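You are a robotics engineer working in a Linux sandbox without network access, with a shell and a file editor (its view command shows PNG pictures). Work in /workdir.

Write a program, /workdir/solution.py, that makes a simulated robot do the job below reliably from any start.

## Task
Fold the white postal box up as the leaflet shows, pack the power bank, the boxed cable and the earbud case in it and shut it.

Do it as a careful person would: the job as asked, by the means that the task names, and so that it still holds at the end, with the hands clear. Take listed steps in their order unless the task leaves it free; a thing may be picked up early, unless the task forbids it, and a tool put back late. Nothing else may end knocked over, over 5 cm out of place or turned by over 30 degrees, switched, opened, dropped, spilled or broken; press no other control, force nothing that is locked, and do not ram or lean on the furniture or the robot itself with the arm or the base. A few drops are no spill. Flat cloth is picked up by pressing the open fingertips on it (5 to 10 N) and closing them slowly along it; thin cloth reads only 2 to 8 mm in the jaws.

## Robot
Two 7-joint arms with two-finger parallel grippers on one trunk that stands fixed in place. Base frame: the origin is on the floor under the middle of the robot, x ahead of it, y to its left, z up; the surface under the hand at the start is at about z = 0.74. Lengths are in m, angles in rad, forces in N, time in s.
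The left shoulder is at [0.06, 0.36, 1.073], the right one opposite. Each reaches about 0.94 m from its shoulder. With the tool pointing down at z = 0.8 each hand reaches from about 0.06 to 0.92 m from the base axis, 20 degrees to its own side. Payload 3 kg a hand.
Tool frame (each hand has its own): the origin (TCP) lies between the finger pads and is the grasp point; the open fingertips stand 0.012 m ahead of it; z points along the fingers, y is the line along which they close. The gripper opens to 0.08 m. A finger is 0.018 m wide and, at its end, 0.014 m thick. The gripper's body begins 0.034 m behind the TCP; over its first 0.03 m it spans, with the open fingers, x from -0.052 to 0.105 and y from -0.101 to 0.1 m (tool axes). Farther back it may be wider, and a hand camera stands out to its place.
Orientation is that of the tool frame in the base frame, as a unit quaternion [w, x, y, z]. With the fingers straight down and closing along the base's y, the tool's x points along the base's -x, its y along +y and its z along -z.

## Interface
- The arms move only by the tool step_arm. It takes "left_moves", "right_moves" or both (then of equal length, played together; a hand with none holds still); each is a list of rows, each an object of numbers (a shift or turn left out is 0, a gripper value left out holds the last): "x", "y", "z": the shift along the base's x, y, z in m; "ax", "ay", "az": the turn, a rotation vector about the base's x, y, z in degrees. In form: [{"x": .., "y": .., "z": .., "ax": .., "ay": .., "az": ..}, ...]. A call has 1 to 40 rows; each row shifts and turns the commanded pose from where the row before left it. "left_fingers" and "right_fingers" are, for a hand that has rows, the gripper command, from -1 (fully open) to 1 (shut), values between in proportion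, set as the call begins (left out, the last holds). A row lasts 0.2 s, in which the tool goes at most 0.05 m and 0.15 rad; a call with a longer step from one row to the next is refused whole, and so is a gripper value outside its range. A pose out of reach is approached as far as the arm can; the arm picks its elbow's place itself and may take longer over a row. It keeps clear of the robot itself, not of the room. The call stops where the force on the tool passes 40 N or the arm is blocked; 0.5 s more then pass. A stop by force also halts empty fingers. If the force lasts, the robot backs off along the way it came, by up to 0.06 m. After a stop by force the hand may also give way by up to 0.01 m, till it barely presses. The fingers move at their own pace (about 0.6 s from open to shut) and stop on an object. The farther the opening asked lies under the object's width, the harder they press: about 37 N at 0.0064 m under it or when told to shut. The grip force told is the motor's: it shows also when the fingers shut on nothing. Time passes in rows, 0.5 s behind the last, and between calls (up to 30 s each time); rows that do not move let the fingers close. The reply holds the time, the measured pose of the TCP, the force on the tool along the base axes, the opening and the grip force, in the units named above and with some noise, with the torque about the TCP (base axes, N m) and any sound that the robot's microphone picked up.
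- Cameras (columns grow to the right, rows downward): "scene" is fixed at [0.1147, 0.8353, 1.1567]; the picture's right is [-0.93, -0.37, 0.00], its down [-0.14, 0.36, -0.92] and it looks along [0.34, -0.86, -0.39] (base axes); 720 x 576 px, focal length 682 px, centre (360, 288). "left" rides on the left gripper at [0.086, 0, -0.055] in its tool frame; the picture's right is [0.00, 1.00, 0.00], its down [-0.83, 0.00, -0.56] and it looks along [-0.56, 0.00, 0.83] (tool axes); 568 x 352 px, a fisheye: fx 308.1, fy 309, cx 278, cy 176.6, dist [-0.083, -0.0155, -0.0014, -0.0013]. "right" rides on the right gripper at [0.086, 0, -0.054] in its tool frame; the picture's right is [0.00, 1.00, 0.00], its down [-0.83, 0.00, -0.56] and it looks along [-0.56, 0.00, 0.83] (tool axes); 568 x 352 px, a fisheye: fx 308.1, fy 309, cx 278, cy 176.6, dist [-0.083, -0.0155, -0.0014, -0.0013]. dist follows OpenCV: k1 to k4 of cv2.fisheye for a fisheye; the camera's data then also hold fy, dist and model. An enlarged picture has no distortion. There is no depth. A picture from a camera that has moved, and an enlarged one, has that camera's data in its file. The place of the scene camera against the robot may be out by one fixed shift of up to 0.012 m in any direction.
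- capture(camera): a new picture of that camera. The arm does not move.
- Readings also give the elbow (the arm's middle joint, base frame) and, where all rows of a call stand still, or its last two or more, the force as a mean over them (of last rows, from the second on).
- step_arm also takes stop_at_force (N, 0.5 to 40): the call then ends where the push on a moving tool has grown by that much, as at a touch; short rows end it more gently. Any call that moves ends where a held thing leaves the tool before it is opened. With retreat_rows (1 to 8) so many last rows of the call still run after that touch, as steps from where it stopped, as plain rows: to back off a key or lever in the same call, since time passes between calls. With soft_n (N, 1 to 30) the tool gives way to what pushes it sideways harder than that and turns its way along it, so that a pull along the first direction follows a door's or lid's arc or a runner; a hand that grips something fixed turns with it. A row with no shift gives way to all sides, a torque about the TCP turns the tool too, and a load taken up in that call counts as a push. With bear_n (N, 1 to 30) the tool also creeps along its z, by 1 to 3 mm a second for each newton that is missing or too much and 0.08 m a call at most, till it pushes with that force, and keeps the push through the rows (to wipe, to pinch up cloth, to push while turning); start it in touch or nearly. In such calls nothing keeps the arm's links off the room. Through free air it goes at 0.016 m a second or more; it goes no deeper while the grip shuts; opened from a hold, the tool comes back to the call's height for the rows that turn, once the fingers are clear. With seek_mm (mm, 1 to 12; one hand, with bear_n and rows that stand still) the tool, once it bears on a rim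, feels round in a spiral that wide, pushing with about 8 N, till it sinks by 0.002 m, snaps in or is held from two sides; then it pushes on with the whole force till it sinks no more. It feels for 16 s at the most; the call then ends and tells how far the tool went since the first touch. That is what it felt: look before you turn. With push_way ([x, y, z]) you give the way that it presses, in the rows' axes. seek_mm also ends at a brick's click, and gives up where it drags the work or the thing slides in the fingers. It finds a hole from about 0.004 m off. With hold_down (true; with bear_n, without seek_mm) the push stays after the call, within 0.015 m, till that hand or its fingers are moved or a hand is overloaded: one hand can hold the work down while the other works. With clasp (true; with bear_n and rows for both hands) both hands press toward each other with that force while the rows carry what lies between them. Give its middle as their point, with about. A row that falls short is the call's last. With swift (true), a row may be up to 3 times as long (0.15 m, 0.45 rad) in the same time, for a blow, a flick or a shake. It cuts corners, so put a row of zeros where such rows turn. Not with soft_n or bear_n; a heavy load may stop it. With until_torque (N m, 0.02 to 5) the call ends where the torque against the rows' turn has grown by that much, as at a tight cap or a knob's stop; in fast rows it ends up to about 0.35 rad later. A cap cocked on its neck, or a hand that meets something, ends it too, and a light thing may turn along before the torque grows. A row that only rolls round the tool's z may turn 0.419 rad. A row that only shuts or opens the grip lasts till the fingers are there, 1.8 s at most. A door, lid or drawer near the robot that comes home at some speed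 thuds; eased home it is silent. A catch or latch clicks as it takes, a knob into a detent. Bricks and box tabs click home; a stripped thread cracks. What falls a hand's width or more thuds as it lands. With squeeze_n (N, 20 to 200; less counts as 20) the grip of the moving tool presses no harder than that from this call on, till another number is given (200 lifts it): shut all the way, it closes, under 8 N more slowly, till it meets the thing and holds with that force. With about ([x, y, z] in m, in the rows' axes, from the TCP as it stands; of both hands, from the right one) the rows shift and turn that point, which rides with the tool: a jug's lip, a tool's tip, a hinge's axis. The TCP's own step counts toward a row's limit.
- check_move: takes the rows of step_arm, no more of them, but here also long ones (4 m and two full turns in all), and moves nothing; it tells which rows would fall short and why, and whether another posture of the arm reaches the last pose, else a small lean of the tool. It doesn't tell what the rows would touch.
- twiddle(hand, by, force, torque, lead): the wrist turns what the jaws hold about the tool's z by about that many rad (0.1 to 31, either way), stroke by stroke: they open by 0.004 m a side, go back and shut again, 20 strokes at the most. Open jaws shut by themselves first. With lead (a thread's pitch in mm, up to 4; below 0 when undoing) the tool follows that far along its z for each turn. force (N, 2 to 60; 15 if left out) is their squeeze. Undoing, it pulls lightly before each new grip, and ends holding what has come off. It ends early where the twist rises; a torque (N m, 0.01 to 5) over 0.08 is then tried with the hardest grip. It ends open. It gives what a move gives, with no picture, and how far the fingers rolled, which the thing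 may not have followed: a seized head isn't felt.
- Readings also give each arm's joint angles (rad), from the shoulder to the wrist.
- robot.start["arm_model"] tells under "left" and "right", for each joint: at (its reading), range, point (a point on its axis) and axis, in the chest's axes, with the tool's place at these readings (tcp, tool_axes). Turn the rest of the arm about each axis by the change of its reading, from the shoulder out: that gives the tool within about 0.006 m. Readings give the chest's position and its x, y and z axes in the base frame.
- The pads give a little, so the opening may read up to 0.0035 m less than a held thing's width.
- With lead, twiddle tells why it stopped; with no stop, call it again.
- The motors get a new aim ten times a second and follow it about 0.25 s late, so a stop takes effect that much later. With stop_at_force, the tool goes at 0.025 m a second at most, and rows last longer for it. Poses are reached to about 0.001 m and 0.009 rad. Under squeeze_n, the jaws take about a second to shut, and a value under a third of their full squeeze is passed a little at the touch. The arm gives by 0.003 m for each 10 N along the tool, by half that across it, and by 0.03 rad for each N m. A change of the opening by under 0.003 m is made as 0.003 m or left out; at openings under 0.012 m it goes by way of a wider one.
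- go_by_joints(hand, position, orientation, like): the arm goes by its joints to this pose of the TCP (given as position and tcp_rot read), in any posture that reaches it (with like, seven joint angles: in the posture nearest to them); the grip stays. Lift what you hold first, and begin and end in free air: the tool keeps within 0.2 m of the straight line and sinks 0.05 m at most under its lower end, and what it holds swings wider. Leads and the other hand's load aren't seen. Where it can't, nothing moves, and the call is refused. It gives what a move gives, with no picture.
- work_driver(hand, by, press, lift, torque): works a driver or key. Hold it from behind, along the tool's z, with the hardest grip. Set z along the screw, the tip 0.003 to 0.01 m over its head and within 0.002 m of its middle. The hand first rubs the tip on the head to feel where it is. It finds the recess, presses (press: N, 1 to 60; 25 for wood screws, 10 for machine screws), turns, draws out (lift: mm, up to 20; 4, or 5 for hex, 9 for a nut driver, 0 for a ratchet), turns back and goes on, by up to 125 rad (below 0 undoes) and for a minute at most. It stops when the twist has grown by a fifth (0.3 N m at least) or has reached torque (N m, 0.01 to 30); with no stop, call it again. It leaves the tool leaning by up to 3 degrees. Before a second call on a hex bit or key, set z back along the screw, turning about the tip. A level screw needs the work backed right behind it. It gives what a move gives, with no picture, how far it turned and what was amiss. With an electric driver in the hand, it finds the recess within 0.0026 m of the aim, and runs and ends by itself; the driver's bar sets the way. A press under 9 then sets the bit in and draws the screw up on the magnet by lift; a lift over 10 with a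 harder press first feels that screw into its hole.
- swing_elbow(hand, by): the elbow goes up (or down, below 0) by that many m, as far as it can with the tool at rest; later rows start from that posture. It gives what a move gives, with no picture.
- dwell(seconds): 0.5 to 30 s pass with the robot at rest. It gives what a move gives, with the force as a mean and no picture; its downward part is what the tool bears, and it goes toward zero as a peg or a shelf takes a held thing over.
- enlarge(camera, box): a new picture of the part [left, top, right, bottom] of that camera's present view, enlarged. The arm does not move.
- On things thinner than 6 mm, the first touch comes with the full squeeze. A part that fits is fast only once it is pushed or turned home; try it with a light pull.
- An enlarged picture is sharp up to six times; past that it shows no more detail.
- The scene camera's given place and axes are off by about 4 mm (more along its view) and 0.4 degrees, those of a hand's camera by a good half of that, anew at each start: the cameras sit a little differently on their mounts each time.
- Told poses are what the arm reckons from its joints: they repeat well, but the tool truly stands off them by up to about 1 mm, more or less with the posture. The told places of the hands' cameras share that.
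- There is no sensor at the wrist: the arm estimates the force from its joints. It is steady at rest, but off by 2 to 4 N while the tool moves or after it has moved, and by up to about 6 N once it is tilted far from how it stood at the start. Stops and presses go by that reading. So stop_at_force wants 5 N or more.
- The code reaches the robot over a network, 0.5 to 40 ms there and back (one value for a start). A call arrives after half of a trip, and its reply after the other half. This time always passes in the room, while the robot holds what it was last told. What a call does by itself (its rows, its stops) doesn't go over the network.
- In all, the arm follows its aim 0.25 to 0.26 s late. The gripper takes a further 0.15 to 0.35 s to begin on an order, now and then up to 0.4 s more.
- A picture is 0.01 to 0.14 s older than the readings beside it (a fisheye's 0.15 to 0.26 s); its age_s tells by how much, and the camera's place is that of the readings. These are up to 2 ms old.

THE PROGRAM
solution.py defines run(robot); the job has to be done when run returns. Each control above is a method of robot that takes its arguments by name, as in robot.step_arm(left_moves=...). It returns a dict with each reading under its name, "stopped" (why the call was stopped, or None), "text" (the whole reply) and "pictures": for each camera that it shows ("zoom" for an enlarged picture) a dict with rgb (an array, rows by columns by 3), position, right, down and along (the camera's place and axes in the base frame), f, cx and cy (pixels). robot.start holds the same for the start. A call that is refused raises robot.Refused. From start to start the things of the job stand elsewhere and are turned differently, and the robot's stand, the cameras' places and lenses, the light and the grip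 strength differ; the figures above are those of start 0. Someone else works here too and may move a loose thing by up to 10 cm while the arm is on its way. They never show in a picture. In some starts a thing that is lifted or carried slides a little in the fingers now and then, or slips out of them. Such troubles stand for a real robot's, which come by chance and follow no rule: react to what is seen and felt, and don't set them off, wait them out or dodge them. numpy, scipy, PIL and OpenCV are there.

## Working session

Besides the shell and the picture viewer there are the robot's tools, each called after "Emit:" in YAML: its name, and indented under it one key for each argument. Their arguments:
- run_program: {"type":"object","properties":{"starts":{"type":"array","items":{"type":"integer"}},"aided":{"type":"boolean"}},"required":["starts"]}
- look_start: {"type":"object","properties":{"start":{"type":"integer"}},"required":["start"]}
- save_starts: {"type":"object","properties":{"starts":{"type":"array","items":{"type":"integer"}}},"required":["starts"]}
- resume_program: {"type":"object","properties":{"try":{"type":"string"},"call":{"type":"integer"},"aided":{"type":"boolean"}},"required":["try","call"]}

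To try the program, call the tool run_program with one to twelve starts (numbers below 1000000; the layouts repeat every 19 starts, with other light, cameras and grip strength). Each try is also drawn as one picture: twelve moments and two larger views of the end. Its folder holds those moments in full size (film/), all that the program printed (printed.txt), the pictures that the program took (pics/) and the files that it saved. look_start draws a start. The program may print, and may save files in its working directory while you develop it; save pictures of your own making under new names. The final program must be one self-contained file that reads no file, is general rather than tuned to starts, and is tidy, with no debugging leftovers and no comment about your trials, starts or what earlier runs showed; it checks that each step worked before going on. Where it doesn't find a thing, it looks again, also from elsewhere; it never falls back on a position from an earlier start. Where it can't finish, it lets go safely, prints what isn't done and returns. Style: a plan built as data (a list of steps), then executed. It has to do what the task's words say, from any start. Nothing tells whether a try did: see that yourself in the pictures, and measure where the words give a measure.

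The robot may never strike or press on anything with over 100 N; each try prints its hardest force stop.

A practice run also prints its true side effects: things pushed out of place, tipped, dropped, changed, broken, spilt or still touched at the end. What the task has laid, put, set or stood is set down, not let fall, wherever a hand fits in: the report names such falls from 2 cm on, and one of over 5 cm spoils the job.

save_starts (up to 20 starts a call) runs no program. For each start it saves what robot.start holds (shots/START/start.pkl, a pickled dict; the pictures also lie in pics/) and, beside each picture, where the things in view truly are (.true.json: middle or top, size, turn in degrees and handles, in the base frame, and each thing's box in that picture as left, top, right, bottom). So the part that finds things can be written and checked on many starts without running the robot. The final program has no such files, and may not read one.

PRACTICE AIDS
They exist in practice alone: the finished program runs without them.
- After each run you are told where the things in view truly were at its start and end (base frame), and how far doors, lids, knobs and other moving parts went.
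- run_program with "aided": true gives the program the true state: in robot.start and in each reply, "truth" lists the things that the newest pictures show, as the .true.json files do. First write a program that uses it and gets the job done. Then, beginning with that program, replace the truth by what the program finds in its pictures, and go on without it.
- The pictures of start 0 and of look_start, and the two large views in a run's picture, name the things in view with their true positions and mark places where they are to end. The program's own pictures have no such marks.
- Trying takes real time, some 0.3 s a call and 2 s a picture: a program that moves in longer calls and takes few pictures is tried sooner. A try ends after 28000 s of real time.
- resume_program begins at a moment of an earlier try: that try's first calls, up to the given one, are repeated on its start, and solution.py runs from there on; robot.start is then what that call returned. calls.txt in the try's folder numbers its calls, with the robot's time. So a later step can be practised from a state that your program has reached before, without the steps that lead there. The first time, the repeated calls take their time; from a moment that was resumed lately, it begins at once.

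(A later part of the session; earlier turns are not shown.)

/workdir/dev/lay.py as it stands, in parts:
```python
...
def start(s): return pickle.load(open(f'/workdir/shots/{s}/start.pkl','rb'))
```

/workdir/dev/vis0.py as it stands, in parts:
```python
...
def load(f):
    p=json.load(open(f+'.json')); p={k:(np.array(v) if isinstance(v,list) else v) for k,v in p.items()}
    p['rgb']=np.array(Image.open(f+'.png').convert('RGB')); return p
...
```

```bash
cd /workdir && cat dev/core.py dev/dbg.py
```

```text
"""Fold the postal box, pack the three things in it and shut it."""
import cv2
import numpy as np
from scipy.spatial.transform import Rotation

HANDS = ("left", "right")
TABLE_Z = 0.74
DOWN = np.diag([-1.0, 1.0, -1.0])
ELBOW_OUT = [-1.0, 0.65, 1.35, 2.5, -0.85, 0.85, -0.6]
TIP = 12            # the fingertips stand this far ahead of the TCP


def sin(degrees):
    return np.sin(np.radians(degrees))


def cos(degrees):
    return np.cos(np.radians(degrees))


def turn(axis, degrees):
    return Rotation.from_euler(axis, degrees, degrees=True).as_matrix()


def steps(first, last, most):
    """Values from first to last, both included, at most `most` apart."""
    return np.linspace(first, last, int(np.ceil(abs(last - first) / most)) + 1)


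class Failed(Exception):
    """A step did not do what it should."""


# ---------------------------------------------------------------- moving the arms

class Arms:
    """Turns lists of poses (place in m, rotation matrix) into rows for step_arm."""

    def __init__(self, robot):
        self.robot = robot
        self.last = robot.start
        self.aim = {hand: self.pose(hand) for hand in HANDS}

    def pose(self, hand):
        w, x, y, z = self.last[hand + "_tcp_rot"]
        return np.array(self.last[hand + "_position"]), Rotation.from_quat([x, y, z, w]).as_matrix()

    def force(self, hand):
        return np.array(self.last[hand + "_force"])

    def opening(self, hand):
        return 1000 * self.last[hand + "_opening"]

    def rows(self, hand, poses, pace, spin):
        """The poses passed row by row, no more than `pace` mm and `spin` degrees apart."""
        out, (p, r) = [], self.aim[hand]
        for q, s in poses:
            w = Rotation.from_matrix(s @ r.T).as_rotvec()
            n = int(np.ceil(max(1e-6, 1000 * np.linalg.norm(q - p) / pace, np.degrees(np.linalg.norm(w)) / spin)))
            out += [(p + (q - p) * k / n, Rotation.from_rotvec(w * k / n).as_matrix() @ r) for k in range(1, n + 1)]
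            p, r = q, s
        return out

    def deltas(self, hand, path):
        out, (p, r) = [], self.aim[hand]
        for q, s in path:
            w = Rotation.from_matrix(s @ r.T).as_rotvec(degrees=True)
            out.append(dict(zip(("x", "y", "z", "ax", "ay", "az"), map(float, (*(q - p), *w)))))
            p, r = q, s
        return out

    def move(self, goals, pace=40, spin=8, jaws=None, rest=0, **options):
        """Takes each hand of `goals` through its poses; `jaws` gives openings in mm."""
        paths = {hand: self.rows(hand, poses or [self.aim[hand]], pace, spin) for hand, poses in goals.items()}
        length = max(map(len, paths.values())) + rest
        paths = {hand: path + [path[-1]] * (length - len(path)) for hand, path in paths.items()}
        for hand, width in (jaws or {}).items():
            options[hand + "_fingers"] = float(1 - width / 40)
        for i in range(0, length, 40):
            moves = {hand + "_moves": self.deltas(hand, path[i:i + 40]) for hand, path in paths.items()}
            self.last = self.robot.step_arm(**moves, **options)
            trouble = self.last["stopped"] or next((v for k, v in self.last.items() if "out of reach" in k), None)
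            if trouble:
                self.aim.update({hand: self.pose(hand) for hand in paths})
                raise Failed("the arm stopped: %s" % trouble)
            self.aim.update({hand: path[i:i + 40][-1] for hand, path in paths.items()})

    def by_joints(self, hand, pose, roll=0):
        """Takes the hand to the pose with the elbow out, which leaves room for the other wrist."""
        x, y, z, w = map(float, Rotation.from_matrix(pose[1]).as_quat())
        self.last = self.robot.go_by_joints(hand=hand, position=list(map(float, pose[0])), orientation=[w, x, y, z], like=[*ELBOW_OUT[:6], ELBOW_OUT[6] + np.radians(roll)])
        self.aim[hand] = self.pose(hand)

    def spread(self, hand):
        side = 1 if hand == "left" else -1
        self.by_joints(hand, ([0.45, 0.16 * side, 0.952], turn("z", -90 * side) @ DOWN))

    def grip(self, hand, width, **options):
        self.move({hand: []}, jaws={hand: width}, **options)

    def wait(self, seconds):
        self.last = self.robot.dwell(seconds=seconds)


class Frame:
    """The box's own axes, in mm: origin on the table under the middle of its floor, x away from
    the robot, y toward the lid. With the lid on the robot's right they are a mirror image, and
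    the two arms swap their parts."""

    def __init__(self, x, y, yaw, table=TABLE_Z):
        self.x, self.y, self.yaw, self.table = x, y, yaw, table
        self.mirror = 1 if cos(yaw) > 0 else -1
        self.origin = np.array([x, y, table])
        self.axes = turn("z", yaw) @ np.diag([self.mirror, 1, 1])
        self.lid_hand, self.front_hand = HANDS[::self.mirror]

    def world(self, point):
        return self.origin + np.asarray(point, float) @ self.axes.T / 1000

    def local(self, point):
        return 1000 * (np.asarray(point, float) - self.origin) @ self.axes

    def pose(self, point, yaw, lean=(0, 0), part=(0, 0)):
        """The tool's pose that puts a part of the fingertips at `point`. The fingers point down, the
        camera is toward -x turned by `yaw`, and the wrist leans toward +x and +y by `lean` degrees.
        `part` is the way from the middle of the tips to that part, before the leaning."""
        tilt = turn("y", lean[0]) @ turn("x", -lean[1])
        place = np.asarray(point, float) - tilt @ [*part, -TIP]
        return self.world(place), self.axes @ tilt @ turn("z", yaw) @ DOWN @ np.diag([1, self.mirror, 1])

# ---- debugging helpers
HIDE=[]
np.set_printoptions(precision=1, suppress=True, linewidth=200)
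PIV={'inner wall':(0,-.1285),'wall top':(0,-.1216),'front wall':(0,-.0766),'right front ear':(.1247,-.0731),'left front ear':(-.1247,-.0731),'right lid wing':(.097,.1933),'left lid wing':(-.097,.1933),'right back ear':(.1247,.0731),'left back ear':(-.1247,.0731),'right side':(.1016,0),'left side':(-.1016,0),'lid':(0,.1216),'lid flap':(0,.2646),'back wall':(0,.0766)}
def true_frame(th):
    A=[(0,0)];Bq=[th['white postal box']['centre'][:2]]
    for k,v in PIV.items():
        t=th.get('white postal box '+k)
        if t and t['pivot'][2]<0.7435: A.append(v);Bq.append(t['pivot'][:2])
    if len(A)<4: return Frame(*Bq[0],th['white postal box']['yaw'])
    A=np.array(A);Bq=np.array(Bq);a=A-A.mean(0);b=Bq-Bq.mean(0)
    yaw=np.degrees(np.arctan2((a[:,0]*b[:,1]-a[:,1]*b[:,0]).sum(),(a*b).sum()))
    return Frame(*(Bq.mean(0)-turn('z',yaw)[:2,:2]@A.mean(0)),yaw)
def peek(job,tag='',cams=('scene',)):
    T={}
    for c in cams:
        if c=='zoom':
            sc=job.robot.start['pictures']['scene'] if 'scene' in job.robot.start.get('pictures',{}) else job.robot.capture(camera='scene')['pictures']['scene']
            d=job.box.world([0,20,30])-sc['position']; z=d@sc['along']; u,v=sc['cx']+sc['f']*(d@sc['right'])/z, sc['cy']+sc['f']*(d@sc['down'])/z; w=sc['f']*0.2/z
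            r=job.robot.enlarge(camera='scene',box=[max(0,int(u-w)),max(0,int(v-w*.8)),min(720,int(u+w)),min(576,int(v+w*.8))])
        else: r=job.robot.capture(camera=c)
        for t in r.get('truth',[]): T[t['name']]=t
    bx=T.get('white postal box')
    ab=lambda k:''.join(w[0] if i<len(k.split())-1 else w[:4] for i,w in enumerate(k.split()))
    print('  ##',tag,'t=%.0f'%job.arms.last['clock'],bx and (job.box.local(bx['centre']),bx['yaw'],bx['tilt']),' '.join('%s=%.0f'%(ab(k[17:]),t['now']) for k,t in T.items() if 'now' in t and abs(t['now'])>1 and not any(w in k for w in HIDE)))
    return T
def tell(job,hand,tag=''):
    a=job.arms; tip=lambda p:job.box.local(p[0]+p[1][:,2]*0.012)
    print('   ',tag,hand[0],tip(a.pose(hand)),'err',tip(a.pose(hand))-tip(a.aim[hand]),'F',a.force(hand)@job.box.axes,'o=%.1f'%a.opening(hand),*[(k,v) for k,v in a.last.items() if 'sound' in k or 'hear' in k or 'micro' in k])
def resync(job,hands=HANDS,dz=0.03):
    a=job.arms; a.last=job.robot.step_arm(**{h+'_moves':[{'z':dz/3}]*3+[{}]*2 for h in hands})
    a.aim.update({h:a.pose(h) for h in hands})
def swiv(job):
    o=[]
    for h in HANDS:
        sg=1 if h=='left' else -1; sh=np.array([.06,.36*sg,1.073]); p,r=job.arms.pose(h); u=p-0.21*r[:,2]-sh; u/=np.linalg.norm(u)
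        e=np.array(job.arms.last[h+'_elbow'])-sh; up=np.array([0,0,1.])-u*u[2]; up/=np.linalg.norm(up)
        o.append(round(float(np.degrees(np.arctan2(e@np.cross(up,u)*sg,e@up)))))
    return o
def pad(job,hand,flap,tag=''):
    a=job.arms; p0,r0=flap.pose(0,0); c=r0.T@(flap.box.world((*flap.hinge,0))-p0)
    def at(p):
        q=flap.box.local(p[0]+p[1]@c); return np.array([(q[:2]-flap.hinge)@flap.out,q[2]])
    f=a.force(hand)@flap.box.axes; z=a.pose(hand)[1][:,2]@flap.box.axes
    print('   ',tag,'pad',at(a.pose(hand)),'cmd',at(a.aim[hand]),'tilt %.1f'%-np.degrees(np.arcsin(z[:2]@flap.out)),'F',np.array([f[:2]@flap.out,f[2]]),swiv(job))
```

```bash
cd /workdir && cat dev/fold.py
```

```text
# ---------------------------------------------------------------- the folding moves

DBG_STEP = 99
CARD = 2.8
FINGER = 14
HALF = 1.4          # half the card's thickness; the creases lie this high over the table
FRONT = (45, 6.9, 43.5)         # front wall, wall top and inner wall
SAFE = 80           # fingertips travel at this height


def chain(lengths, angles):
    """The end of a row of panels folded by `angles`: how far out, how high, and its slope."""
    slopes = np.cumsum(angles)
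    return np.dot(lengths, cos(slopes)), np.dot(lengths, sin(slopes)), slopes[-1]


class Flap:
    """A flap's place, and how the outer finger's pad meets its edge."""

    def __init__(self, box, hinge, out, yaw, aside, width=80):
        self.box, self.hinge, self.out = box, np.array(hinge), np.array(out)
        self.yaw, self.aside, self.width = yaw, aside, width

    def pose(self, along, up, tilt=1.5):
        camera = -np.array([cos(self.yaw), sin(self.yaw)])
        part = self.width / 2 * self.out + 8.5 * np.sign(self.aside) * camera
        return self.box.pose((*(self.hinge + along * self.out), up), self.yaw, self.aside * camera + tilt * self.out, part)

    def corner(self, pose):
        """How far out and how high the pad's corner is with the tool at `pose`."""
        place, rot = self.pose(0, 0)
        point = self.box.local(pose[0] + pose[1] @ rot.T @ (self.box.world((*self.hinge, 0)) - place))
        return (point[:2] - self.hinge) @ self.out, point[2]


class Job:
    def __init__(self, robot):
        self.robot = robot
        self.arms = Arms(robot)
        self.box = self.anchor = None

    def go(self, hand, poses, **options):
        self.arms.move({hand: poses}, **options)

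    def rise(self, hand, height=SAFE, **options):
        place, rot = self.arms.aim[hand]
        place = np.array([*place[:2], max(place[2], self.box.table + (height + TIP) / 1000)])
        self.go(hand, [(place, rot)], **options)

    def aside(self, pose, y):
        """The same pose at travelling height in the lane at y."""
        x, _, z = self.box.local(pose[0])
        return self.box.world((x, y, max(z, SAFE + TIP))), pose[1]

    def leave(self, hand, lane):
        self.rise(hand)
        self.go(hand, [self.aside(self.arms.aim[hand], lane)])

    def park(self, hand, y, yaw, x=0):
        """Takes the hand aside and gives its arm a fresh posture there, with the elbow out."""
        self.leave(hand, y)
        self.rise(hand, 150)
        self.arms.by_joints(hand, self.box.pose((x, y, 150), yaw), 90 - abs(yaw))

    def hold(self, hand, x, y, yaw, lean=(0, 0), force=28, width=80):
        pose = self.box.pose
        self.go(hand, [pose((x, y, SAFE), yaw, lean), pose((x, y, 14), yaw, lean)], jaws={hand: width})
        free = self.arms.force(hand)
        self.go(hand, [pose((x, y, 2.8 - 0.22 * force), yaw, lean)], pace=4, rest=1)
        for _ in range(3):
            lack = [0, 0, force] - (self.arms.force(hand) - free * [1, 1, 0])
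            if np.abs(lack).max() < 3:
                break
            place, rot = self.arms.aim[hand]
            self.go(hand, [(place - lack * [0.0003, 0.0003, 0.00025], rot)], pace=3, rest=1)
        self.anchor = hand, self.arms.pose(hand), self.box
        tell(self, hand, 'hold')

    def follow_holder(self):
        hand, (place, rot), box = self.anchor
        now, turned = self.arms.pose(hand)
        spin = Rotation.from_matrix(turned @ rot.T).as_rotvec(degrees=True)[2]
        origin = now + TIP / 1000 * turned[:, 2] + turn("z", spin) @ (box.origin - place - TIP / 1000 * rot[:, 2])
        self.box = Frame(*origin[:2], box.yaw + spin, box.table)

    def look(self):
        T = peek(self, 'look')
        self.box = true_frame(T)
        if self.anchor:
            self.anchor = self.anchor[0], self.arms.pose(self.anchor[0]), self.box

    def meet_edge(self, hand, flap, length, push):
        """Feels for the table beside the flap's edge and slides the pad's corner lightly along it against that edge.
        Returns how far inside the edge the hand is then aimed."""
        out = self.box.axes @ [*flap.out, 0]
        self.go(hand, [flap.pose(length + 5, 8)], pace=20)
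        free = self.arms.force(hand)
        self.go(hand, [flap.pose(length + 4, -2)], pace=3)
        table = np.clip(flap.corner(self.arms.pose(hand))[1], -0.5, 1.5)
        pad(self, hand, flap, 'table %.1f' % table)
        inset, level = 1.5, table - 1
        self.go(hand, [flap.pose(length + 4, level)])
        for _ in range(10):
            self.go(hand, [flap.pose(length - inset, level)], pace=2)
            felt, hover = self.arms.force(hand) - free, flap.corner(self.arms.pose(hand))[1] - table
            lack = push - felt @ out
            pad(self, hand, flap, 'lack %.1f' % lack)
            if felt[2] > 8:
                level += 0.12 * felt[2]
            elif hover > 0.4 and lack > push / 2:
                level -= hover + 0.2
            elif lack > 2:
                inset += min(0.4 * lack, 3.5)
            else:
                break
        return inset

    def lift_flap(self, hand, flap, edges, push, back=True):
        """Pushes the pad against the flap's edge and takes it along `edges` by friction."""
        length = edges[0][0]
        inset = self.meet_edge(hand, flap, length, push)
        give, path = 0.45 * push, []
        for along, up, slope in edges[1:]:
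            lead = min(slope / 4, 4)
            path.append(flap.pose(along - give * cos(slope) - lead * sin(slope) + give - inset, up - give * sin(slope) + lead * cos(slope) - 0.5))
        for i in range(0, len(path), DBG_STEP):
            self.go(hand, path[i:i + DBG_STEP], pace=6)
            pad(self, hand, flap, 'up'); peek(self, 'up')
        if back:
            self.go(hand, [flap.pose(length + 6, 0.7 * up)], pace=10)

    def lift_side(self, side):
        hand = self.box.front_hand
        flap = Flap(self.box, (101.6 * side, -32), (side, 0), 90, 22)
        above = flap.pose(51, SAFE)
        self.go(hand, [self.aside(above, -120), above], jaws={hand: 80})
        self.lift_flap(hand, flap, [chain([45], [a]) for a in steps(0, 60, 5)], 14)
        self.leave(hand, -120)

    def push_flap(self, hand, flap, length, last, dwell):
        """Pushes a flap that stands a little open on to `last` degrees and lets it come back."""
        radius = length - 8

        def behind(a):
            if a <= 90:
                return flap.pose((length - 3) * cos(a) + HALF * sin(a), max(2.0, HALF + length * sin(a) - 8 - 6 * cos(a)))
            return flap.pose(radius * cos(a) + HALF * sin(a), HALF + radius * sin(a) - HALF * cos(a))

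        self.go(hand, [flap.pose(length + 8, 20), flap.pose(length + 6, 3)], pace=15)
        self.go(hand, [behind(a) for a in steps(18, last, 7)], pace=7)
        tell(self, hand, 'over'); peek(self, 'over')
        if dwell:
            self.arms.wait(dwell)
        self.go(hand, [behind(a) for a in steps(last, max(10, last * 0.5 - 12), 12)[1:]], pace=15)
        self.follow_holder()

    def fold_side(self, side):
        hand = self.box.front_hand
        flap = Flap(self.box, (101.6 * side, -52), (side, 0), 90, 20)
        above = flap.pose(53, SAFE)
        self.go(hand, [self.aside(above, -110), above], jaws={hand: 80})
        self.push_flap(hand, flap, 45, 161, 15)
        self.leave(hand, -110)

    def fold_ear(self, side, end, last=154):
        """end: -1 for a front ear, 1 for a back ear. The shut fingers lean away from the ear, so
        that they push it low down and don't tip the side that it hangs on."""
        hand = self.box.front_hand

        def behind(a, gap=0, z=11):
            off = 8.7 * abs(cos(a)) + 13 * abs(sin(a)) + HALF + gap
            inward, outward = 36 * sin(a) - off * cos(a), 36 * cos(a) + off * sin(a)
            return self.box.pose((side * (101.6 - inward), end * (73.1 + outward), z), 0, (side * 6 * cos(a), end * 17 * max(sin(a), 0)))

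        self.go(hand, [behind(-40, 4, SAFE)], jaws={hand: 0})
        self.go(hand, [behind(-40, 4)], pace=25)
        self.go(hand, [behind(a) for a in steps(-40, last, 10)], pace=9)
        tell(self, hand, 'ear'); peek(self, 'ear over')
        self.arms.wait(6)
        self.go(hand, [behind(a) for a in steps(last, 65, 15)[1:]], pace=15)
        self.rise(hand)

    def lift_front(self):
        hand = self.box.front_hand
        flap = Flap(self.box, (18, -76.6), (0, -1), 0, 22, 60)
        self.go(hand, [flap.pose(102, SAFE)], jaws={hand: 60})
        self.lift_flap(hand, flap, [chain(FRONT, (0, a, min(a, 16))) for a in steps(0, 30, 4)], 13)

    def raise_front(self):
        hand = self.box.front_hand
        flap = Flap(self.box, (0, -76.6), (0, -1), 0, 0, 45)

        def behind(angles, inset, tilt):
            along, up, slope = chain(FRONT, angles)
            steep = max(slope, 90 - tilt)
            along += HALF * sin(slope) - inset * cos(slope) - 9 * cos(steep)
            up += HALF - HALF * cos(slope) - inset * sin(slope) - 9 * sin(steep)
            return flap.pose(along, max(up, FINGER * sin(tilt)), tilt)

        self.go(hand, [flap.pose(103, 20, 6), flap.pose(101, 1, 6)], pace=12, jaws={hand: 45})
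        for part in ([behind((0, 6, 5), 5, 6), behind((1, 11, 9), 6, 6), behind((3, 16, 14), 5, 12)], [behind((9, 19, 16), 3, 22), behind((20, 19, 16), 1, 32)],
                     [behind((a, 18, 15), 0, 35) for a in steps(28, 68, 8)]):
            self.go(hand, part, pace=6, spin=5)
            pad(self, hand, flap, 'front up'); peek(self, 'front up')
        self.arms.wait(4)
        self.go(hand, [behind((a, 10, 5), -3, 35) for a in (60, 40, 20)], pace=15)
        peek(self, 'front rests')

    def insist(self, hand, pose, **options):
        """Goes on to the pose where the card, slipping under the finger, ends the move early."""
        for _ in range(3):
            try:
                return self.go(hand, [pose], **options)
            except Failed as stop:
                print('   !!', stop)
                trouble = stop
        raise trouble

    def roll_front(self):
        """The inner finger pushes the front up and folds it over the ears while the outer one keeps it
        upright. The hand then slides down over the double wall and squeezes its tabs into their slots."""
        hand = self.box.front_hand

        def inner_tip(y, z, tilt, width):
            return self.box.pose((0, y, z), 0, (0, -tilt), (0, width / 2))

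        def behind(angles, gap=0):
            along, up, slope = chain((*FRONT[:2], 24), angles)
            off = HALF + gap + FINGER * max(0, sin(slope + 35))
            return inner_tip(-76.6 - along - off * sin(slope), max(HALF + up - off * cos(slope), 34), 35, 36)

        start = behind((30, 8, 6), 14)
        self.go(hand, [self.aside(start, -200)], jaws={hand: 36})
        self.go(hand, [start], pace=20)
        self.go(hand, [behind((a, 18, 14)) for a in steps(36, 85, 6)], pace=7)
        for y, z, tilt, width in ((-46, 66, 35, 36), (-54, 58, 35, 36), (-53, 50, 32, 33), (-50.5, 38, 28, 32)):
            self.insist(hand, inner_tip(y, z, tilt, width), pace=3, spin=3, jaws={hand: width})
            tell(self, hand, 'down'); peek(self, 'down')
        self.leave(self.box.lid_hand, 190)
        for y, z, tilt, width in ((-50, 22, 8, 29), (-49.5, 11, -10, 29)):
            self.insist(hand, inner_tip(y, z, tilt, width), pace=3, spin=3, jaws={hand: width})
            tell(self, hand, 'down'); peek(self, 'down')
        for width in (23, 17, 0):
            self.insist(hand, self.box.pose((0, -81, 15), 0, (0, 10), (0, -max(width, 13) / 2)), pace=3, spin=3, jaws={hand: width})
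            tell(self, hand, 'pinch'); peek(self, 'pinch')
        self.insist(hand, self.box.pose((0, -73.2, 12), 0), pace=3, spin=3)
        self.insist(hand, self.box.pose((0, -73.2, 0), 0), pace=2, squeeze_n=20)
        tell(self, hand, 'level'); peek(self, 'level')
        self.arms.grip(hand, 40, squeeze_n=200)
        self.rise(hand)
        peek(self, 'open')

    def fold_wing(self, side):
        hand = self.box.lid_hand
        flap = Flap(self.box, (97 * side, 226), (side, 0), -90, 22)
        above = flap.pose(43, SAFE)
        self.go(hand, [self.aside(above, 290), above], jaws={hand: 80})
        self.lift_flap(hand, flap, [chain([37], [a]) for a in steps(0, 60, 5)], 16)
        self.look()
        self.push_flap(hand, Flap(self.box, (97 * side, 228), (side, 0), -90, 22), 37, 160, 10)
        self.leave(hand, 290)

    def fold_flap(self):
        hand = self.box.lid_hand
        flap = Flap(self.box, (20, 264.6), (0, 1), -180, 22, 60)
        above = flap.pose(43, SAFE)
        self.go(hand, [self.aside(above, 340), above], jaws={hand: 60})
        self.lift_flap(hand, flap, [chain([37], [a]) for a in steps(0, 60, 5)], 18)
        self.look()
        self.push_flap(hand, Flap(self.box, (22, 264.6), (0, 1), -180, 22, 60), 37, 165, 15)
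        self.leave(hand, 340)

    def steady_front(self):
        hand = self.box.front_hand
        self.go(hand, [self.box.pose((0, -78, z), 90, (0, -35)) for z in (SAFE, 56)], jaws={hand: 80})
        self.go(hand, [self.box.pose((0, -76.5, 40), 90, (0, -35))], pace=3)

    def swing_lid(self):
        """The outer finger swings the lid over till the wings are in, then slides back behind the back wall,
        which leaves the lid under the inner finger."""
        hand = self.box.lid_hand
        flap = Flap(self.box, (0, 76.6), (0, 1), -180, 0)

        def behind(wall, lid, inset, tilt, bite=0):
            along, up, slope = chain((45, 143), (wall, lid))
            steep = max(slope, 90 - tilt)
            return flap.pose(along - inset * cos(steep) + (HALF - bite) * sin(steep), HALF + up - inset * sin(steep) - HALF * cos(steep), tilt)

        self.go(hand, [flap.pose(218, SAFE), flap.pose(218, 12)], jaws={hand: 80})
        self.go(hand, [flap.pose(212, 2.5), flap.pose(186, 2.5)], pace=4)
        tell(self, hand, 'lid'); tell(self, self.box.front_hand, 'holder'); peek(self, 'lid')
        for part in ([behind(a, a, a / 2, 2 + a, 3) for a in steps(2, 8, 2)], [behind(a, a, 0.8 * a - 1, 1.5 * a, 3) for a in steps(10, 20, 2)],
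                     [behind(a, 24, 17, 33) for a in steps(24, 54, 6)], [behind(a, 22, 16, 33) for a in steps(60, 90, 6)], [behind(90, a, 17, a - 4) for a in steps(32, 50, 6)],
                     [behind(90, 50, 80, 46, -2), behind(90, 50, 143, 46, -2)], [flap.pose(11, 48, 46), flap.pose(10, 38, 46), flap.pose(1.4, 36, 42), flap.pose(1.4, 34, 28)]):
            self.go(hand, part, pace=8, spin=4)
            tell(self, hand, 'lid'); tell(self, self.box.front_hand, 'holder'); peek(self, 'lid')

    def tuck_flap(self):
        hand, other = self.box.front_hand, self.box.lid_hand
        brace = Flap(self.box, (0, 76.6), (0, 1), -180, 0)

        def edge(y, z):
            return self.box.pose((0, y, z), 90, (0, -30), (0, 8.5))

        self.go(hand, [edge(-85, 62), edge(-98, 68), edge(-94, 78)], pace=10)
        peek(self, 'free')
        self.go(hand, [edge(-76, 74), edge(-60, 66)], pace=4)
        tell(self, other, 'lid'); tell(self, hand, 'push'); peek(self, 'pushed', ('scene', 'zoom'))
        self.arms.move({hand: [edge(-64, 58)], other: [brace.pose(1.4, 33, 18)]}, pace=1.5, spin=2)
        tell(self, other, 'lid'); tell(self, hand, 'push'); peek(self, 'in', ('scene', 'zoom'))
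        self.go(hand, [edge(-90, 62), edge(-130, 90)], pace=10)
        peek(self, 'alone')
        self.go(other, [brace.pose(1.4, 31, 10)], pace=2, spin=2)
        tell(self, other, 'lid'); peek(self, 'home', ('scene', 'zoom'))
```

```bash
cd /workdir && for f in e13 e18 e22 e24 e25; do echo "#### $f"; cat dev/$f.py; done; echo; cat dev/vis0.py; cat dev/lay.py
```

```text
#### e13

def run(robot):
    j=Job(robot); b=j.box=Frame(0.4545,0.046,2); W,L=b.front_hand,b.lid_hand
    resync(j,(L,),0.03); j.look()
    j.hold(L,0,45,-90,(0,4),force=30); j.look()
    for s in (1,-1):
        j.fold_side(s); peek(j,'side')
    j.rise(L)
    j.hold(L,0,105,-90,(0,4),force=20); j.look()
    j.go(W,[j.box.pose((0,-130,SAFE),90),j.box.pose((0,-130,SAFE),0)])
    for s in (1,-1):
        j.fold_ear(s,-1); peek(j,'ear')
    j.leave(W,-170); j.rise(L)
    j.hold(L,0,35,-90,(0,4),force=30); j.look(); print('CALL',j.arms.last['clock'],j.box.x,j.box.y,j.box.yaw)
    j.lift_front(); j.look(); print('CALL',j.arms.last['clock'],j.box.x,j.box.y,j.box.yaw)
#### e18

def run(robot):
    j=Job(robot); b=j.box=Frame(0.45105535,0.0465524,2.032); W,L=b.front_hand,b.lid_hand
    j.look(); j.raise_front()
    j.rise(W); resync(j,(L,),0.03)
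    j.hold(L,0,66,-90,(0,4),force=30); j.look(); print('CALL',j.arms.last['clock'],j.box.x,j.box.y,j.box.yaw)
    j.roll_front()
#### e22

def run(robot):
    j=Job(robot); b=j.box=Frame(0.452,0.05,2.257); W,L=b.front_hand,b.lid_hand
    resync(j,(W,),0.07); j.leave(W,-100); j.look(); b=j.box
    j.hold(L,0,250,-90,(0,20),force=22); j.look()
    for s in (1,-1):
        j.fold_ear(s,1); peek(j,'ear')
    j.leave(W,0); j.leave(L,300); j.look(); b=j.box
    j.go(W,[b.pose((0,60,SAFE),90)])
    j.hold(W,0,178,90,(0,-14),force=30,width=70); j.look(); print('CALL',j.arms.last['clock'],j.box.x,j.box.y,j.box.yaw)
    for s in (1,-1):
        j.fold_wing(s); j.look()
    print('CALL',j.arms.last['clock'],j.box.x,j.box.y,j.box.yaw)
#### e24

def run(robot):
    j=Job(robot); b=j.box=Frame(0.4704,-0.0593,1.09); W,L=b.front_hand,b.lid_hand
    j.anchor=W,j.arms.pose(W),b; j.look()
    j.fold_flap(); j.look(); print('CALL',j.arms.last['clock'],j.box.x,j.box.y,j.box.yaw)
    print(j.arms.last['left_joint angles'],j.arms.last['right_joint angles'],swiv(j))
#### e25

def run(robot):
    HIDE.extend(['side','inner','top','wing'])
    j=Job(robot); b=j.box=Frame(0.4676,-0.0643,0.81); W,L=b.front_hand,b.lid_hand
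    j.arms.aim[W]=b.pose((0,-76.5,40),90,(0,-35)); j.look()
    j.swing_lid()
    print('CALL',j.arms.last['clock'],j.box.x,j.box.y,j.box.yaw,swiv(j))
    j.tuck_flap()
    print('CALL',j.arms.last['clock'])
    j.rise(L,150,pace=8); peek(j,'free',('scene','zoom')); j.arms.wait(20); peek(j,'later')

import numpy as np, json, cv2
from PIL import Image
def load(f):
    p=json.load(open(f+'.json')); p={k:(np.array(v) if isinstance(v,list) else v) for k,v in p.items()}
    p['rgb']=np.array(Image.open(f+'.png').convert('RGB')); return p
def project(p,P):
    d=np.asarray(P,float)-p['position']; x=d@p['right']; y=d@p['down']; z=d@p['along']
    if p.get('model')=='fisheye':
        r=np.hypot(x,y)+1e-12; t=np.arctan2(r,z); k=p['dist']; td=t*(1+k[0]*t**2+k[1]*t**4+k[2]*t**6+k[3]*t**8)
        return np.stack([p['cx']+p['f']*td*x/r,p['cy']+p['fy']*td*y/r],-1)
    return np.stack([p['cx']+p['f']*x/z,p['cy']+p.get('fy',p['f'])*y/z],-1)
def ortho(p,c,yaw,xr,yr,res=0.0005,z=0.743):
    X,Y=np.meshgrid(np.arange(xr[0],xr[1],res),np.arange(yr[1],yr[0],-res))
    a=np.radians(yaw); P=np.stack([c[0]+X*np.cos(a)-Y*np.sin(a),c[1]+X*np.sin(a)+Y*np.cos(a),z+0*X],-1)
    uv=(project(p,P)-0.5).astype(np.float32)
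    return cv2.remap(p['rgb'],uv[...,0],uv[...,1],cv2.INTER_CUBIC)
import json,pickle,numpy as np
def truth(s):
    th={}
    for c in ['scene','left','right']:
        for t in json.load(open(f'/workdir/shots/{s}/pics/000_{c}.true.json'))['things']: th[t['name']]=t
    return th
PIV={'inner wall':(0,-.1285),'wall top':(0,-.1216),'front wall':(0,-.0766),'right front ear':(.1247,-.0731),'left front ear':(-.1247,-.0731),'right lid wing':(.097,.1933),'left lid wing':(-.097,.1933),'right back ear':(.1247,.0731),'left back ear':(-.1247,.0731),'right side':(.1016,0),'left side':(-.1016,0),'lid':(0,.1216),'lid flap':(0,.2646),'back wall':(0,.0766)}
def boxpose(th):
    A=[(0,0)];Bq=[th['white postal box']['centre'][:2]]
    for k,v in PIV.items():
        t=th.get('white postal box '+k)
        if t: A.append(v);Bq.append(t['pivot'][:2])
    A=np.array(A);Bq=np.array(Bq);a=A-A.mean(0);b=Bq-Bq.mean(0)
    yaw=np.arctan2((a[:,0]*b[:,1]-a[:,1]*b[:,0]).sum(),(a*b).sum()); R=np.array([[np.cos(yaw),-np.sin(yaw)],[np.sin(yaw),np.cos(yaw)]])
    return Bq.mean(0)-R@A.mean(0),yaw
def start(s): return pickle.load(open(f'/workdir/shots/{s}/start.pkl','rb'))
```

View /workdir/pics/lay.png

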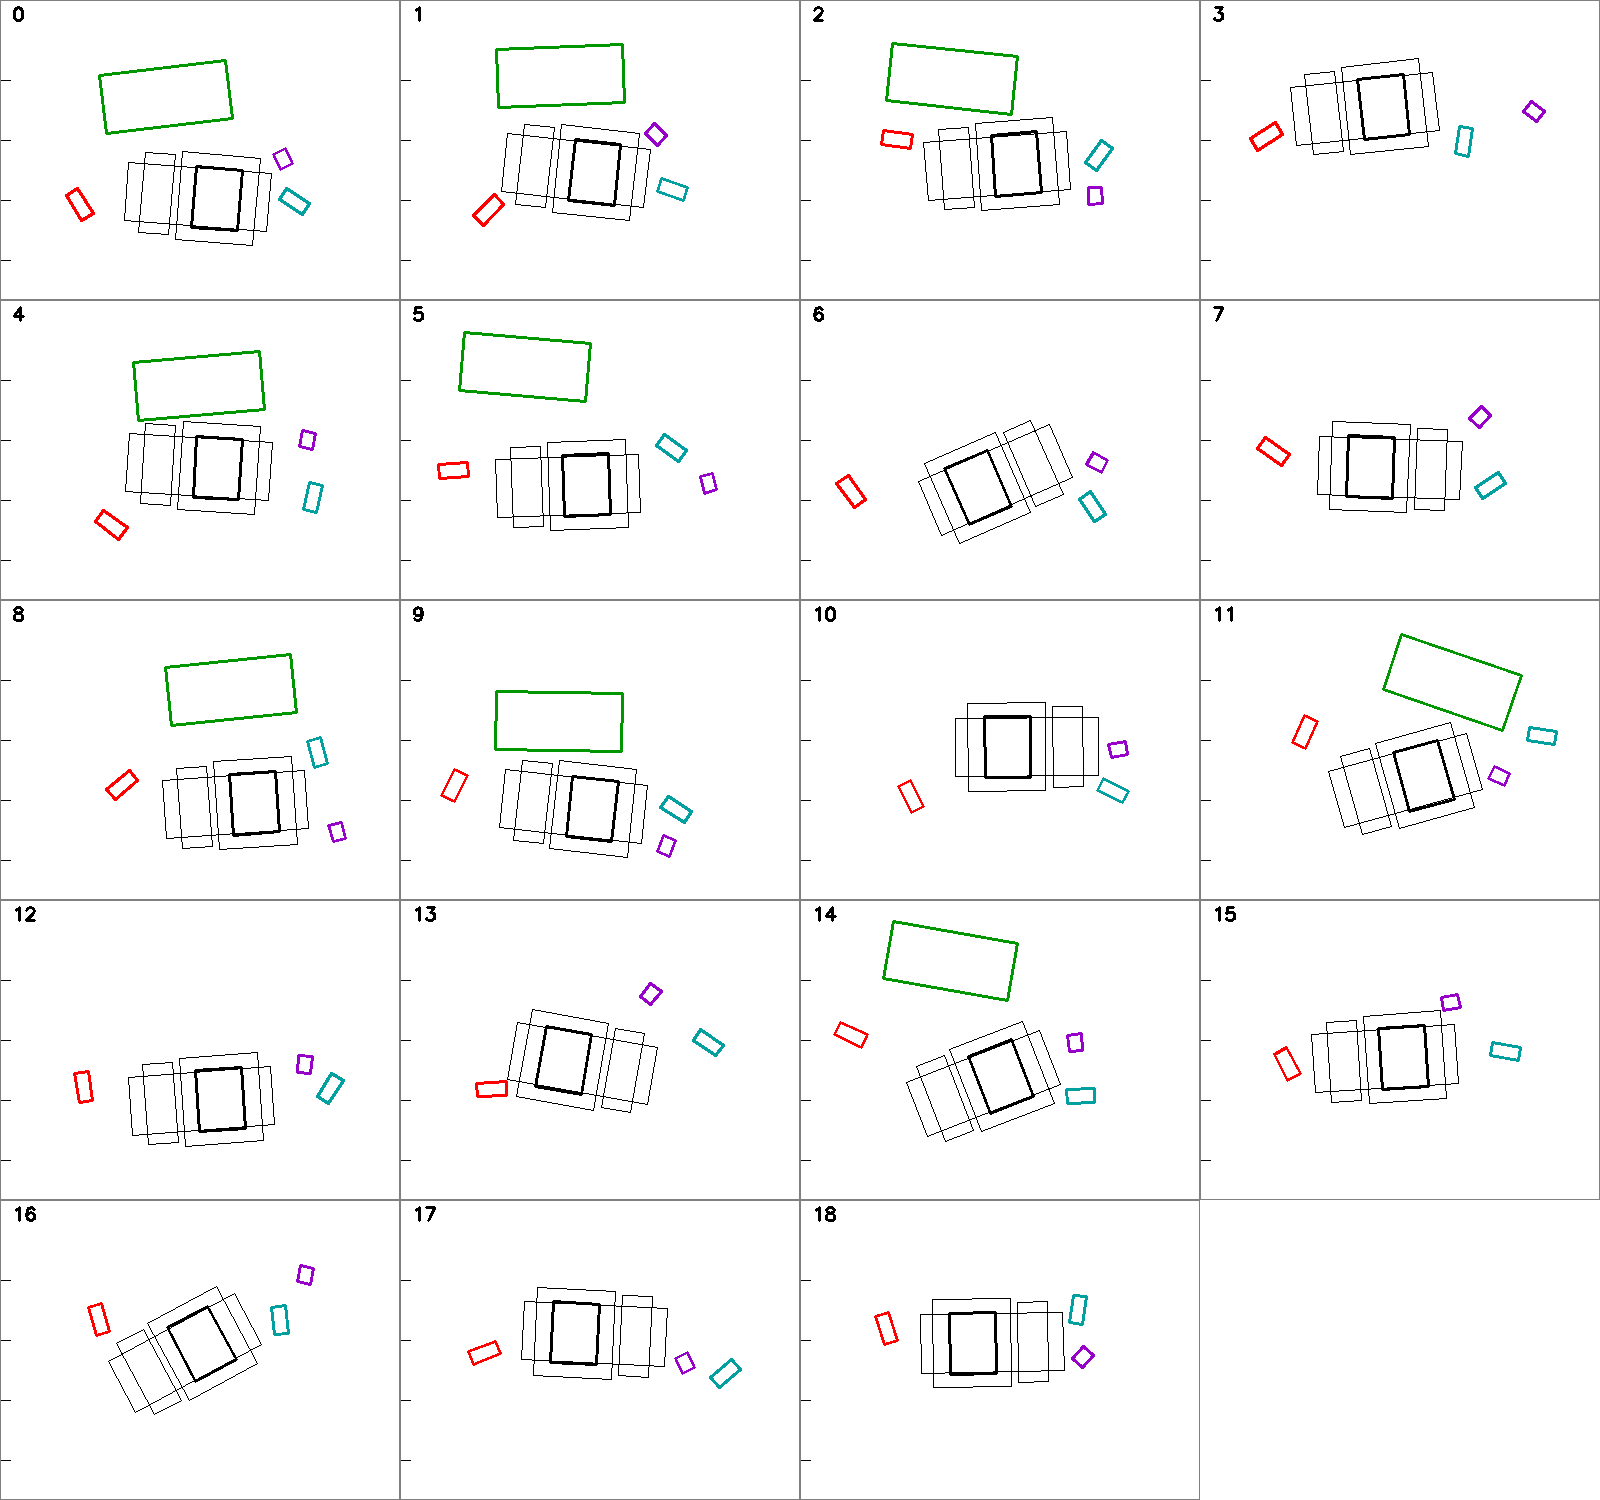

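View /workdir/start0/pics/000_scene.png

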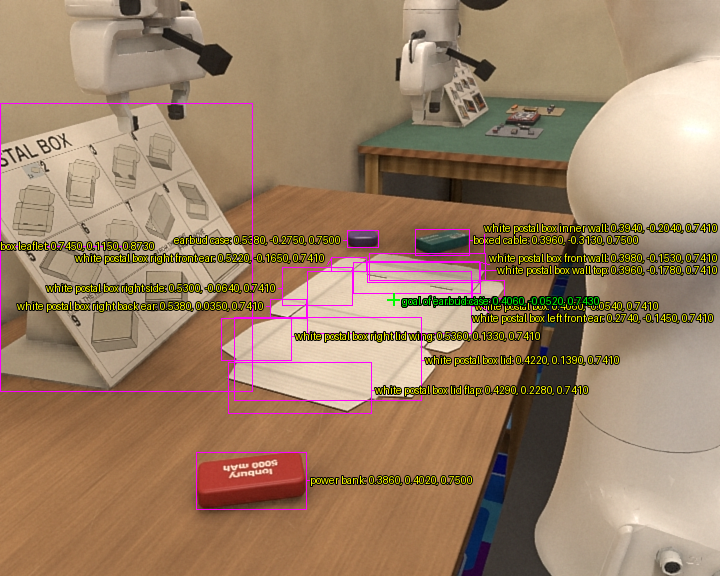

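```bash
cd /workdir && python3 -c "
import cv2,numpy as np
ims=[cv2.resize(cv2.imread(f'shots/{s}/pics/000_left.png'),(398,246),interpolation=cv2.INTER_AREA) for s in range(19)]
for s,i in enumerate(ims): cv2.putText(i,str(s),(5,20),0,0.7,(0,0,255),2)
ims.append(ims[0]*0)
cv2.imwrite('pics/m_left.png',np.vstack([np.hstack(ims[i:i+4]) for i in range(0,20,4)]))
ims=[cv2.resize(cv2.imread(f'shots/{s}/pics/000_scene.png'),(360,288),interpolation=cv2.INTER_AREA) for s in range(19)]
for s,i in enumerate(ims): cv2.putText(i,str(s),(5,20),0,0.7,(0,0,255),2)
ims.append(ims[0]*0)
cv2.imwrite('pics/m_scene.png',np.vstack([np.hstack(ims[i:i+5]) for i in range(0,20,5)]))
"; cat shots/5/pics/000_left.json; python3 - <<'E'
import pickle,numpy as np
for s in range(19):
    d=pickle.load(open(f'/workdir/shots/{s}/start.pkl','rb'))
    print(s,d['left_position'],d['right_position'],np.round(d['pictures']['scene']['position'],2),d['chest position'],d['chest axes'][0])
print(d.keys()); print(d['text'][:1500])
E
```

```text
{"position": [0.5395, 0.2549, 1.0439], "right": [-0.0006, 1.0, -0.0003], "down": [0.8273, 0.0007, 0.5618], "along": [0.5618, 0.0001, -0.8273], "f": 308.1, "cx": 278.0, "cy": 176.6, "fy": 309.0, "dist": [-0.083, -0.0155, -0.0014, -0.0013], "model": "fisheye", "age_s": 0.199}0 [0.6413, 0.1544, 1.032] [0.4261, -0.2868, 0.9893] [0.11 0.84 1.16] [-0.0001, -0.0001, 1.073] [1.0, 0.0004, 0.0]
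1 [0.5379, 0.2526, 1.0054] [0.4979, -0.1929, 1.0719] [ 0.27 -0.74  1.21] [-0.0001, 0.0, 1.0729] [1.0, 0.0004, 0.0]
2 [0.5625, 0.1713, 1.0296] [0.4366, -0.3173, 1.0607] [-0.12  1.08  1.14] [0.0001, -0.0, 1.073] [1.0, 0.0004, 0.0]
3 [0.5077, 0.2271, 1.0489] [0.6056, -0.2117, 1.0129] [0.39 0.92 1.19] [0.0, -0.0001, 1.0727] [1.0, 0.0004, 0.0]
4 [0.5465, 0.0964, 0.9866] [0.5331, -0.3895, 0.9968] [ 0.03 -0.83  1.13] [0.0001, -0.0, 1.0731] [1.0, 0.0004, 0.0]
5 [0.6253, 0.2556, 0.9898] [0.5397, -0.202, 0.9783] [-0.04  1.54  1.57] [0.0001, 0.0, 1.0729] [1.0, 0.0004, 0.0]
6 [0.5043, 0.2073, 1.0574] [0.4816, -0.188, 1.0701] [ 0.15 -0.74  1.28] [-0.0002, 0.0, 1.0731] [1.0, 0.0, 0.0]
7 [0.5261, 0.2834, 1.0479] [0.5796, -0.2436, 1.0021] [ 0.29 -0.8   1.05] [0.0001, 0.0, 1.073] [1.0, 0.0004, 0.0]
8 [0.5211, 0.0197, 1.0554] [0.3934, -0.3925, 1.0637] [ 0.25 -0.99  1.2 ] [0.0003, -0.0, 1.073] [1.0, 0.0004, 0.0]
9 [0.5969, 0.2535, 1.0166] [0.6359, -0.1729, 1.075] [0.09 0.92 1.25] [0.0001, -0.0001, 1.073] [1.0, 0.0004, 0.0]
10 [0.5346, 0.0976, 0.9775] [0.4928, -0.2793, 1.0078] [0.07 0.74 1.08] [-0.0, -0.0001, 1.0731] [1.0, 0.0004, 0.0]
11 [0.6429, 0.114, 1.0754] [0.4094, -0.343, 1.0689] [0.21 0.83 1.07] [0.0002, 0.0, 1.073] [1.0, 0.0004, 0.0]
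12 [0.4043, 0.0682, 1.074] [0.4367, -0.2993, 1.0057] [ 0.32 -0.91  1.17] [0.0, 0.0001, 1.0731] [1.0, 0.0004, 0.0]
13 [0.4841, 0.1781, 1.0609] [0.5677, -0.2038, 1.0423] [0.35 0.89 1.23] [-0.0001, 0.0002, 1.0729] [1.0, 0.0004, 0.0]
14 [0.6213, 0.2534, 0.9773] [0.6153, -0.2337, 1.0082] [0.25 1.3  1.24] [0.0002, 0.0, 1.0731] [1.0, 0.0, 0.0]
15 [0.5799, 0.2731, 1.0749] [0.5561, -0.2294, 0.9986] [ 0.33 -0.85  1.09] [0.0001, 0.0002, 1.0729] [1.0, 0.0, 0.0]
16 [0.5574, 0.1784, 0.9743] [0.5768, -0.2726, 1.0139] [0.19 0.79 1.12] [0.0, -0.0, 1.073] [1.0, 0.0004, 0.0]
17 [0.5733, 0.2538, 0.9878] [0.5397, -0.2547, 1.0508] [ 0.06 -0.76  1.17] [-0.0001, -0.0001, 1.0729] [1.0, 0.0, 0.0]
18 [0.4948, 0.1814, 1.0275] [0.6065, -0.3235, 0.9936] [ 0.3  -1.19  1.17] [-0.0, -0.0, 1.073] [1.0, 0.0004, 0.0]
dict_keys(['stopped', 'text', 'clock', 'left_position', 'left_tcp_rot', 'left_force', 'left_wrist_torque', 'left_opening', 'left_grasp_force', 'left_joint angles', 'left_elbow', 'right_position', 'right_tcp_rot', 'right_force', 'right_wrist_torque', 'right_opening', 'right_grasp_force', 'right_joint angles', 'right_elbow', 'chest position', 'chest axes', 'pictures', 'arm_model'])
clock: 0.0
left_position: [0.4948, 0.1814, 1.0275]
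left_tcp_rot: [0.0, 0.001, 1.0, 0.0]
left_force: [0.0, 0.0, 0.0]
left_wrist_torque: [0.0, 0.0, 0.0]
left_opening: 0.08
left_grasp_force: 0.0
left_joint angles: [0.279, -0.178, 0.108, 2.391, 0.024, 0.929, 0.37]
left_elbow: [0.0811, 0.3452, 1.399]
right_position: [0.6065, -0.3235, 0.9936]
right_tcp_rot: [0.0, 0.0, 1.0, 0.0]
right_force: [0.0, 0.0, 0.0]
right_wrist_torque: [0.0, 0.0, 0.0]
right_opening: 0.08
right_grasp_force: 0.0
right_joint angles: [0.089, 0.089, -0.024, 2.169, 0.003, 0.883, 0.065]
right_elbow: [0.1699, -0.352, 1.3802]
chest position: [-0.0, -0.0, 1.073]
chest axes: [[1.0, 0.0004, 0.0], [-0.0004, 1.0, 0.0], [0.0, 0.0, 1.0]]
```

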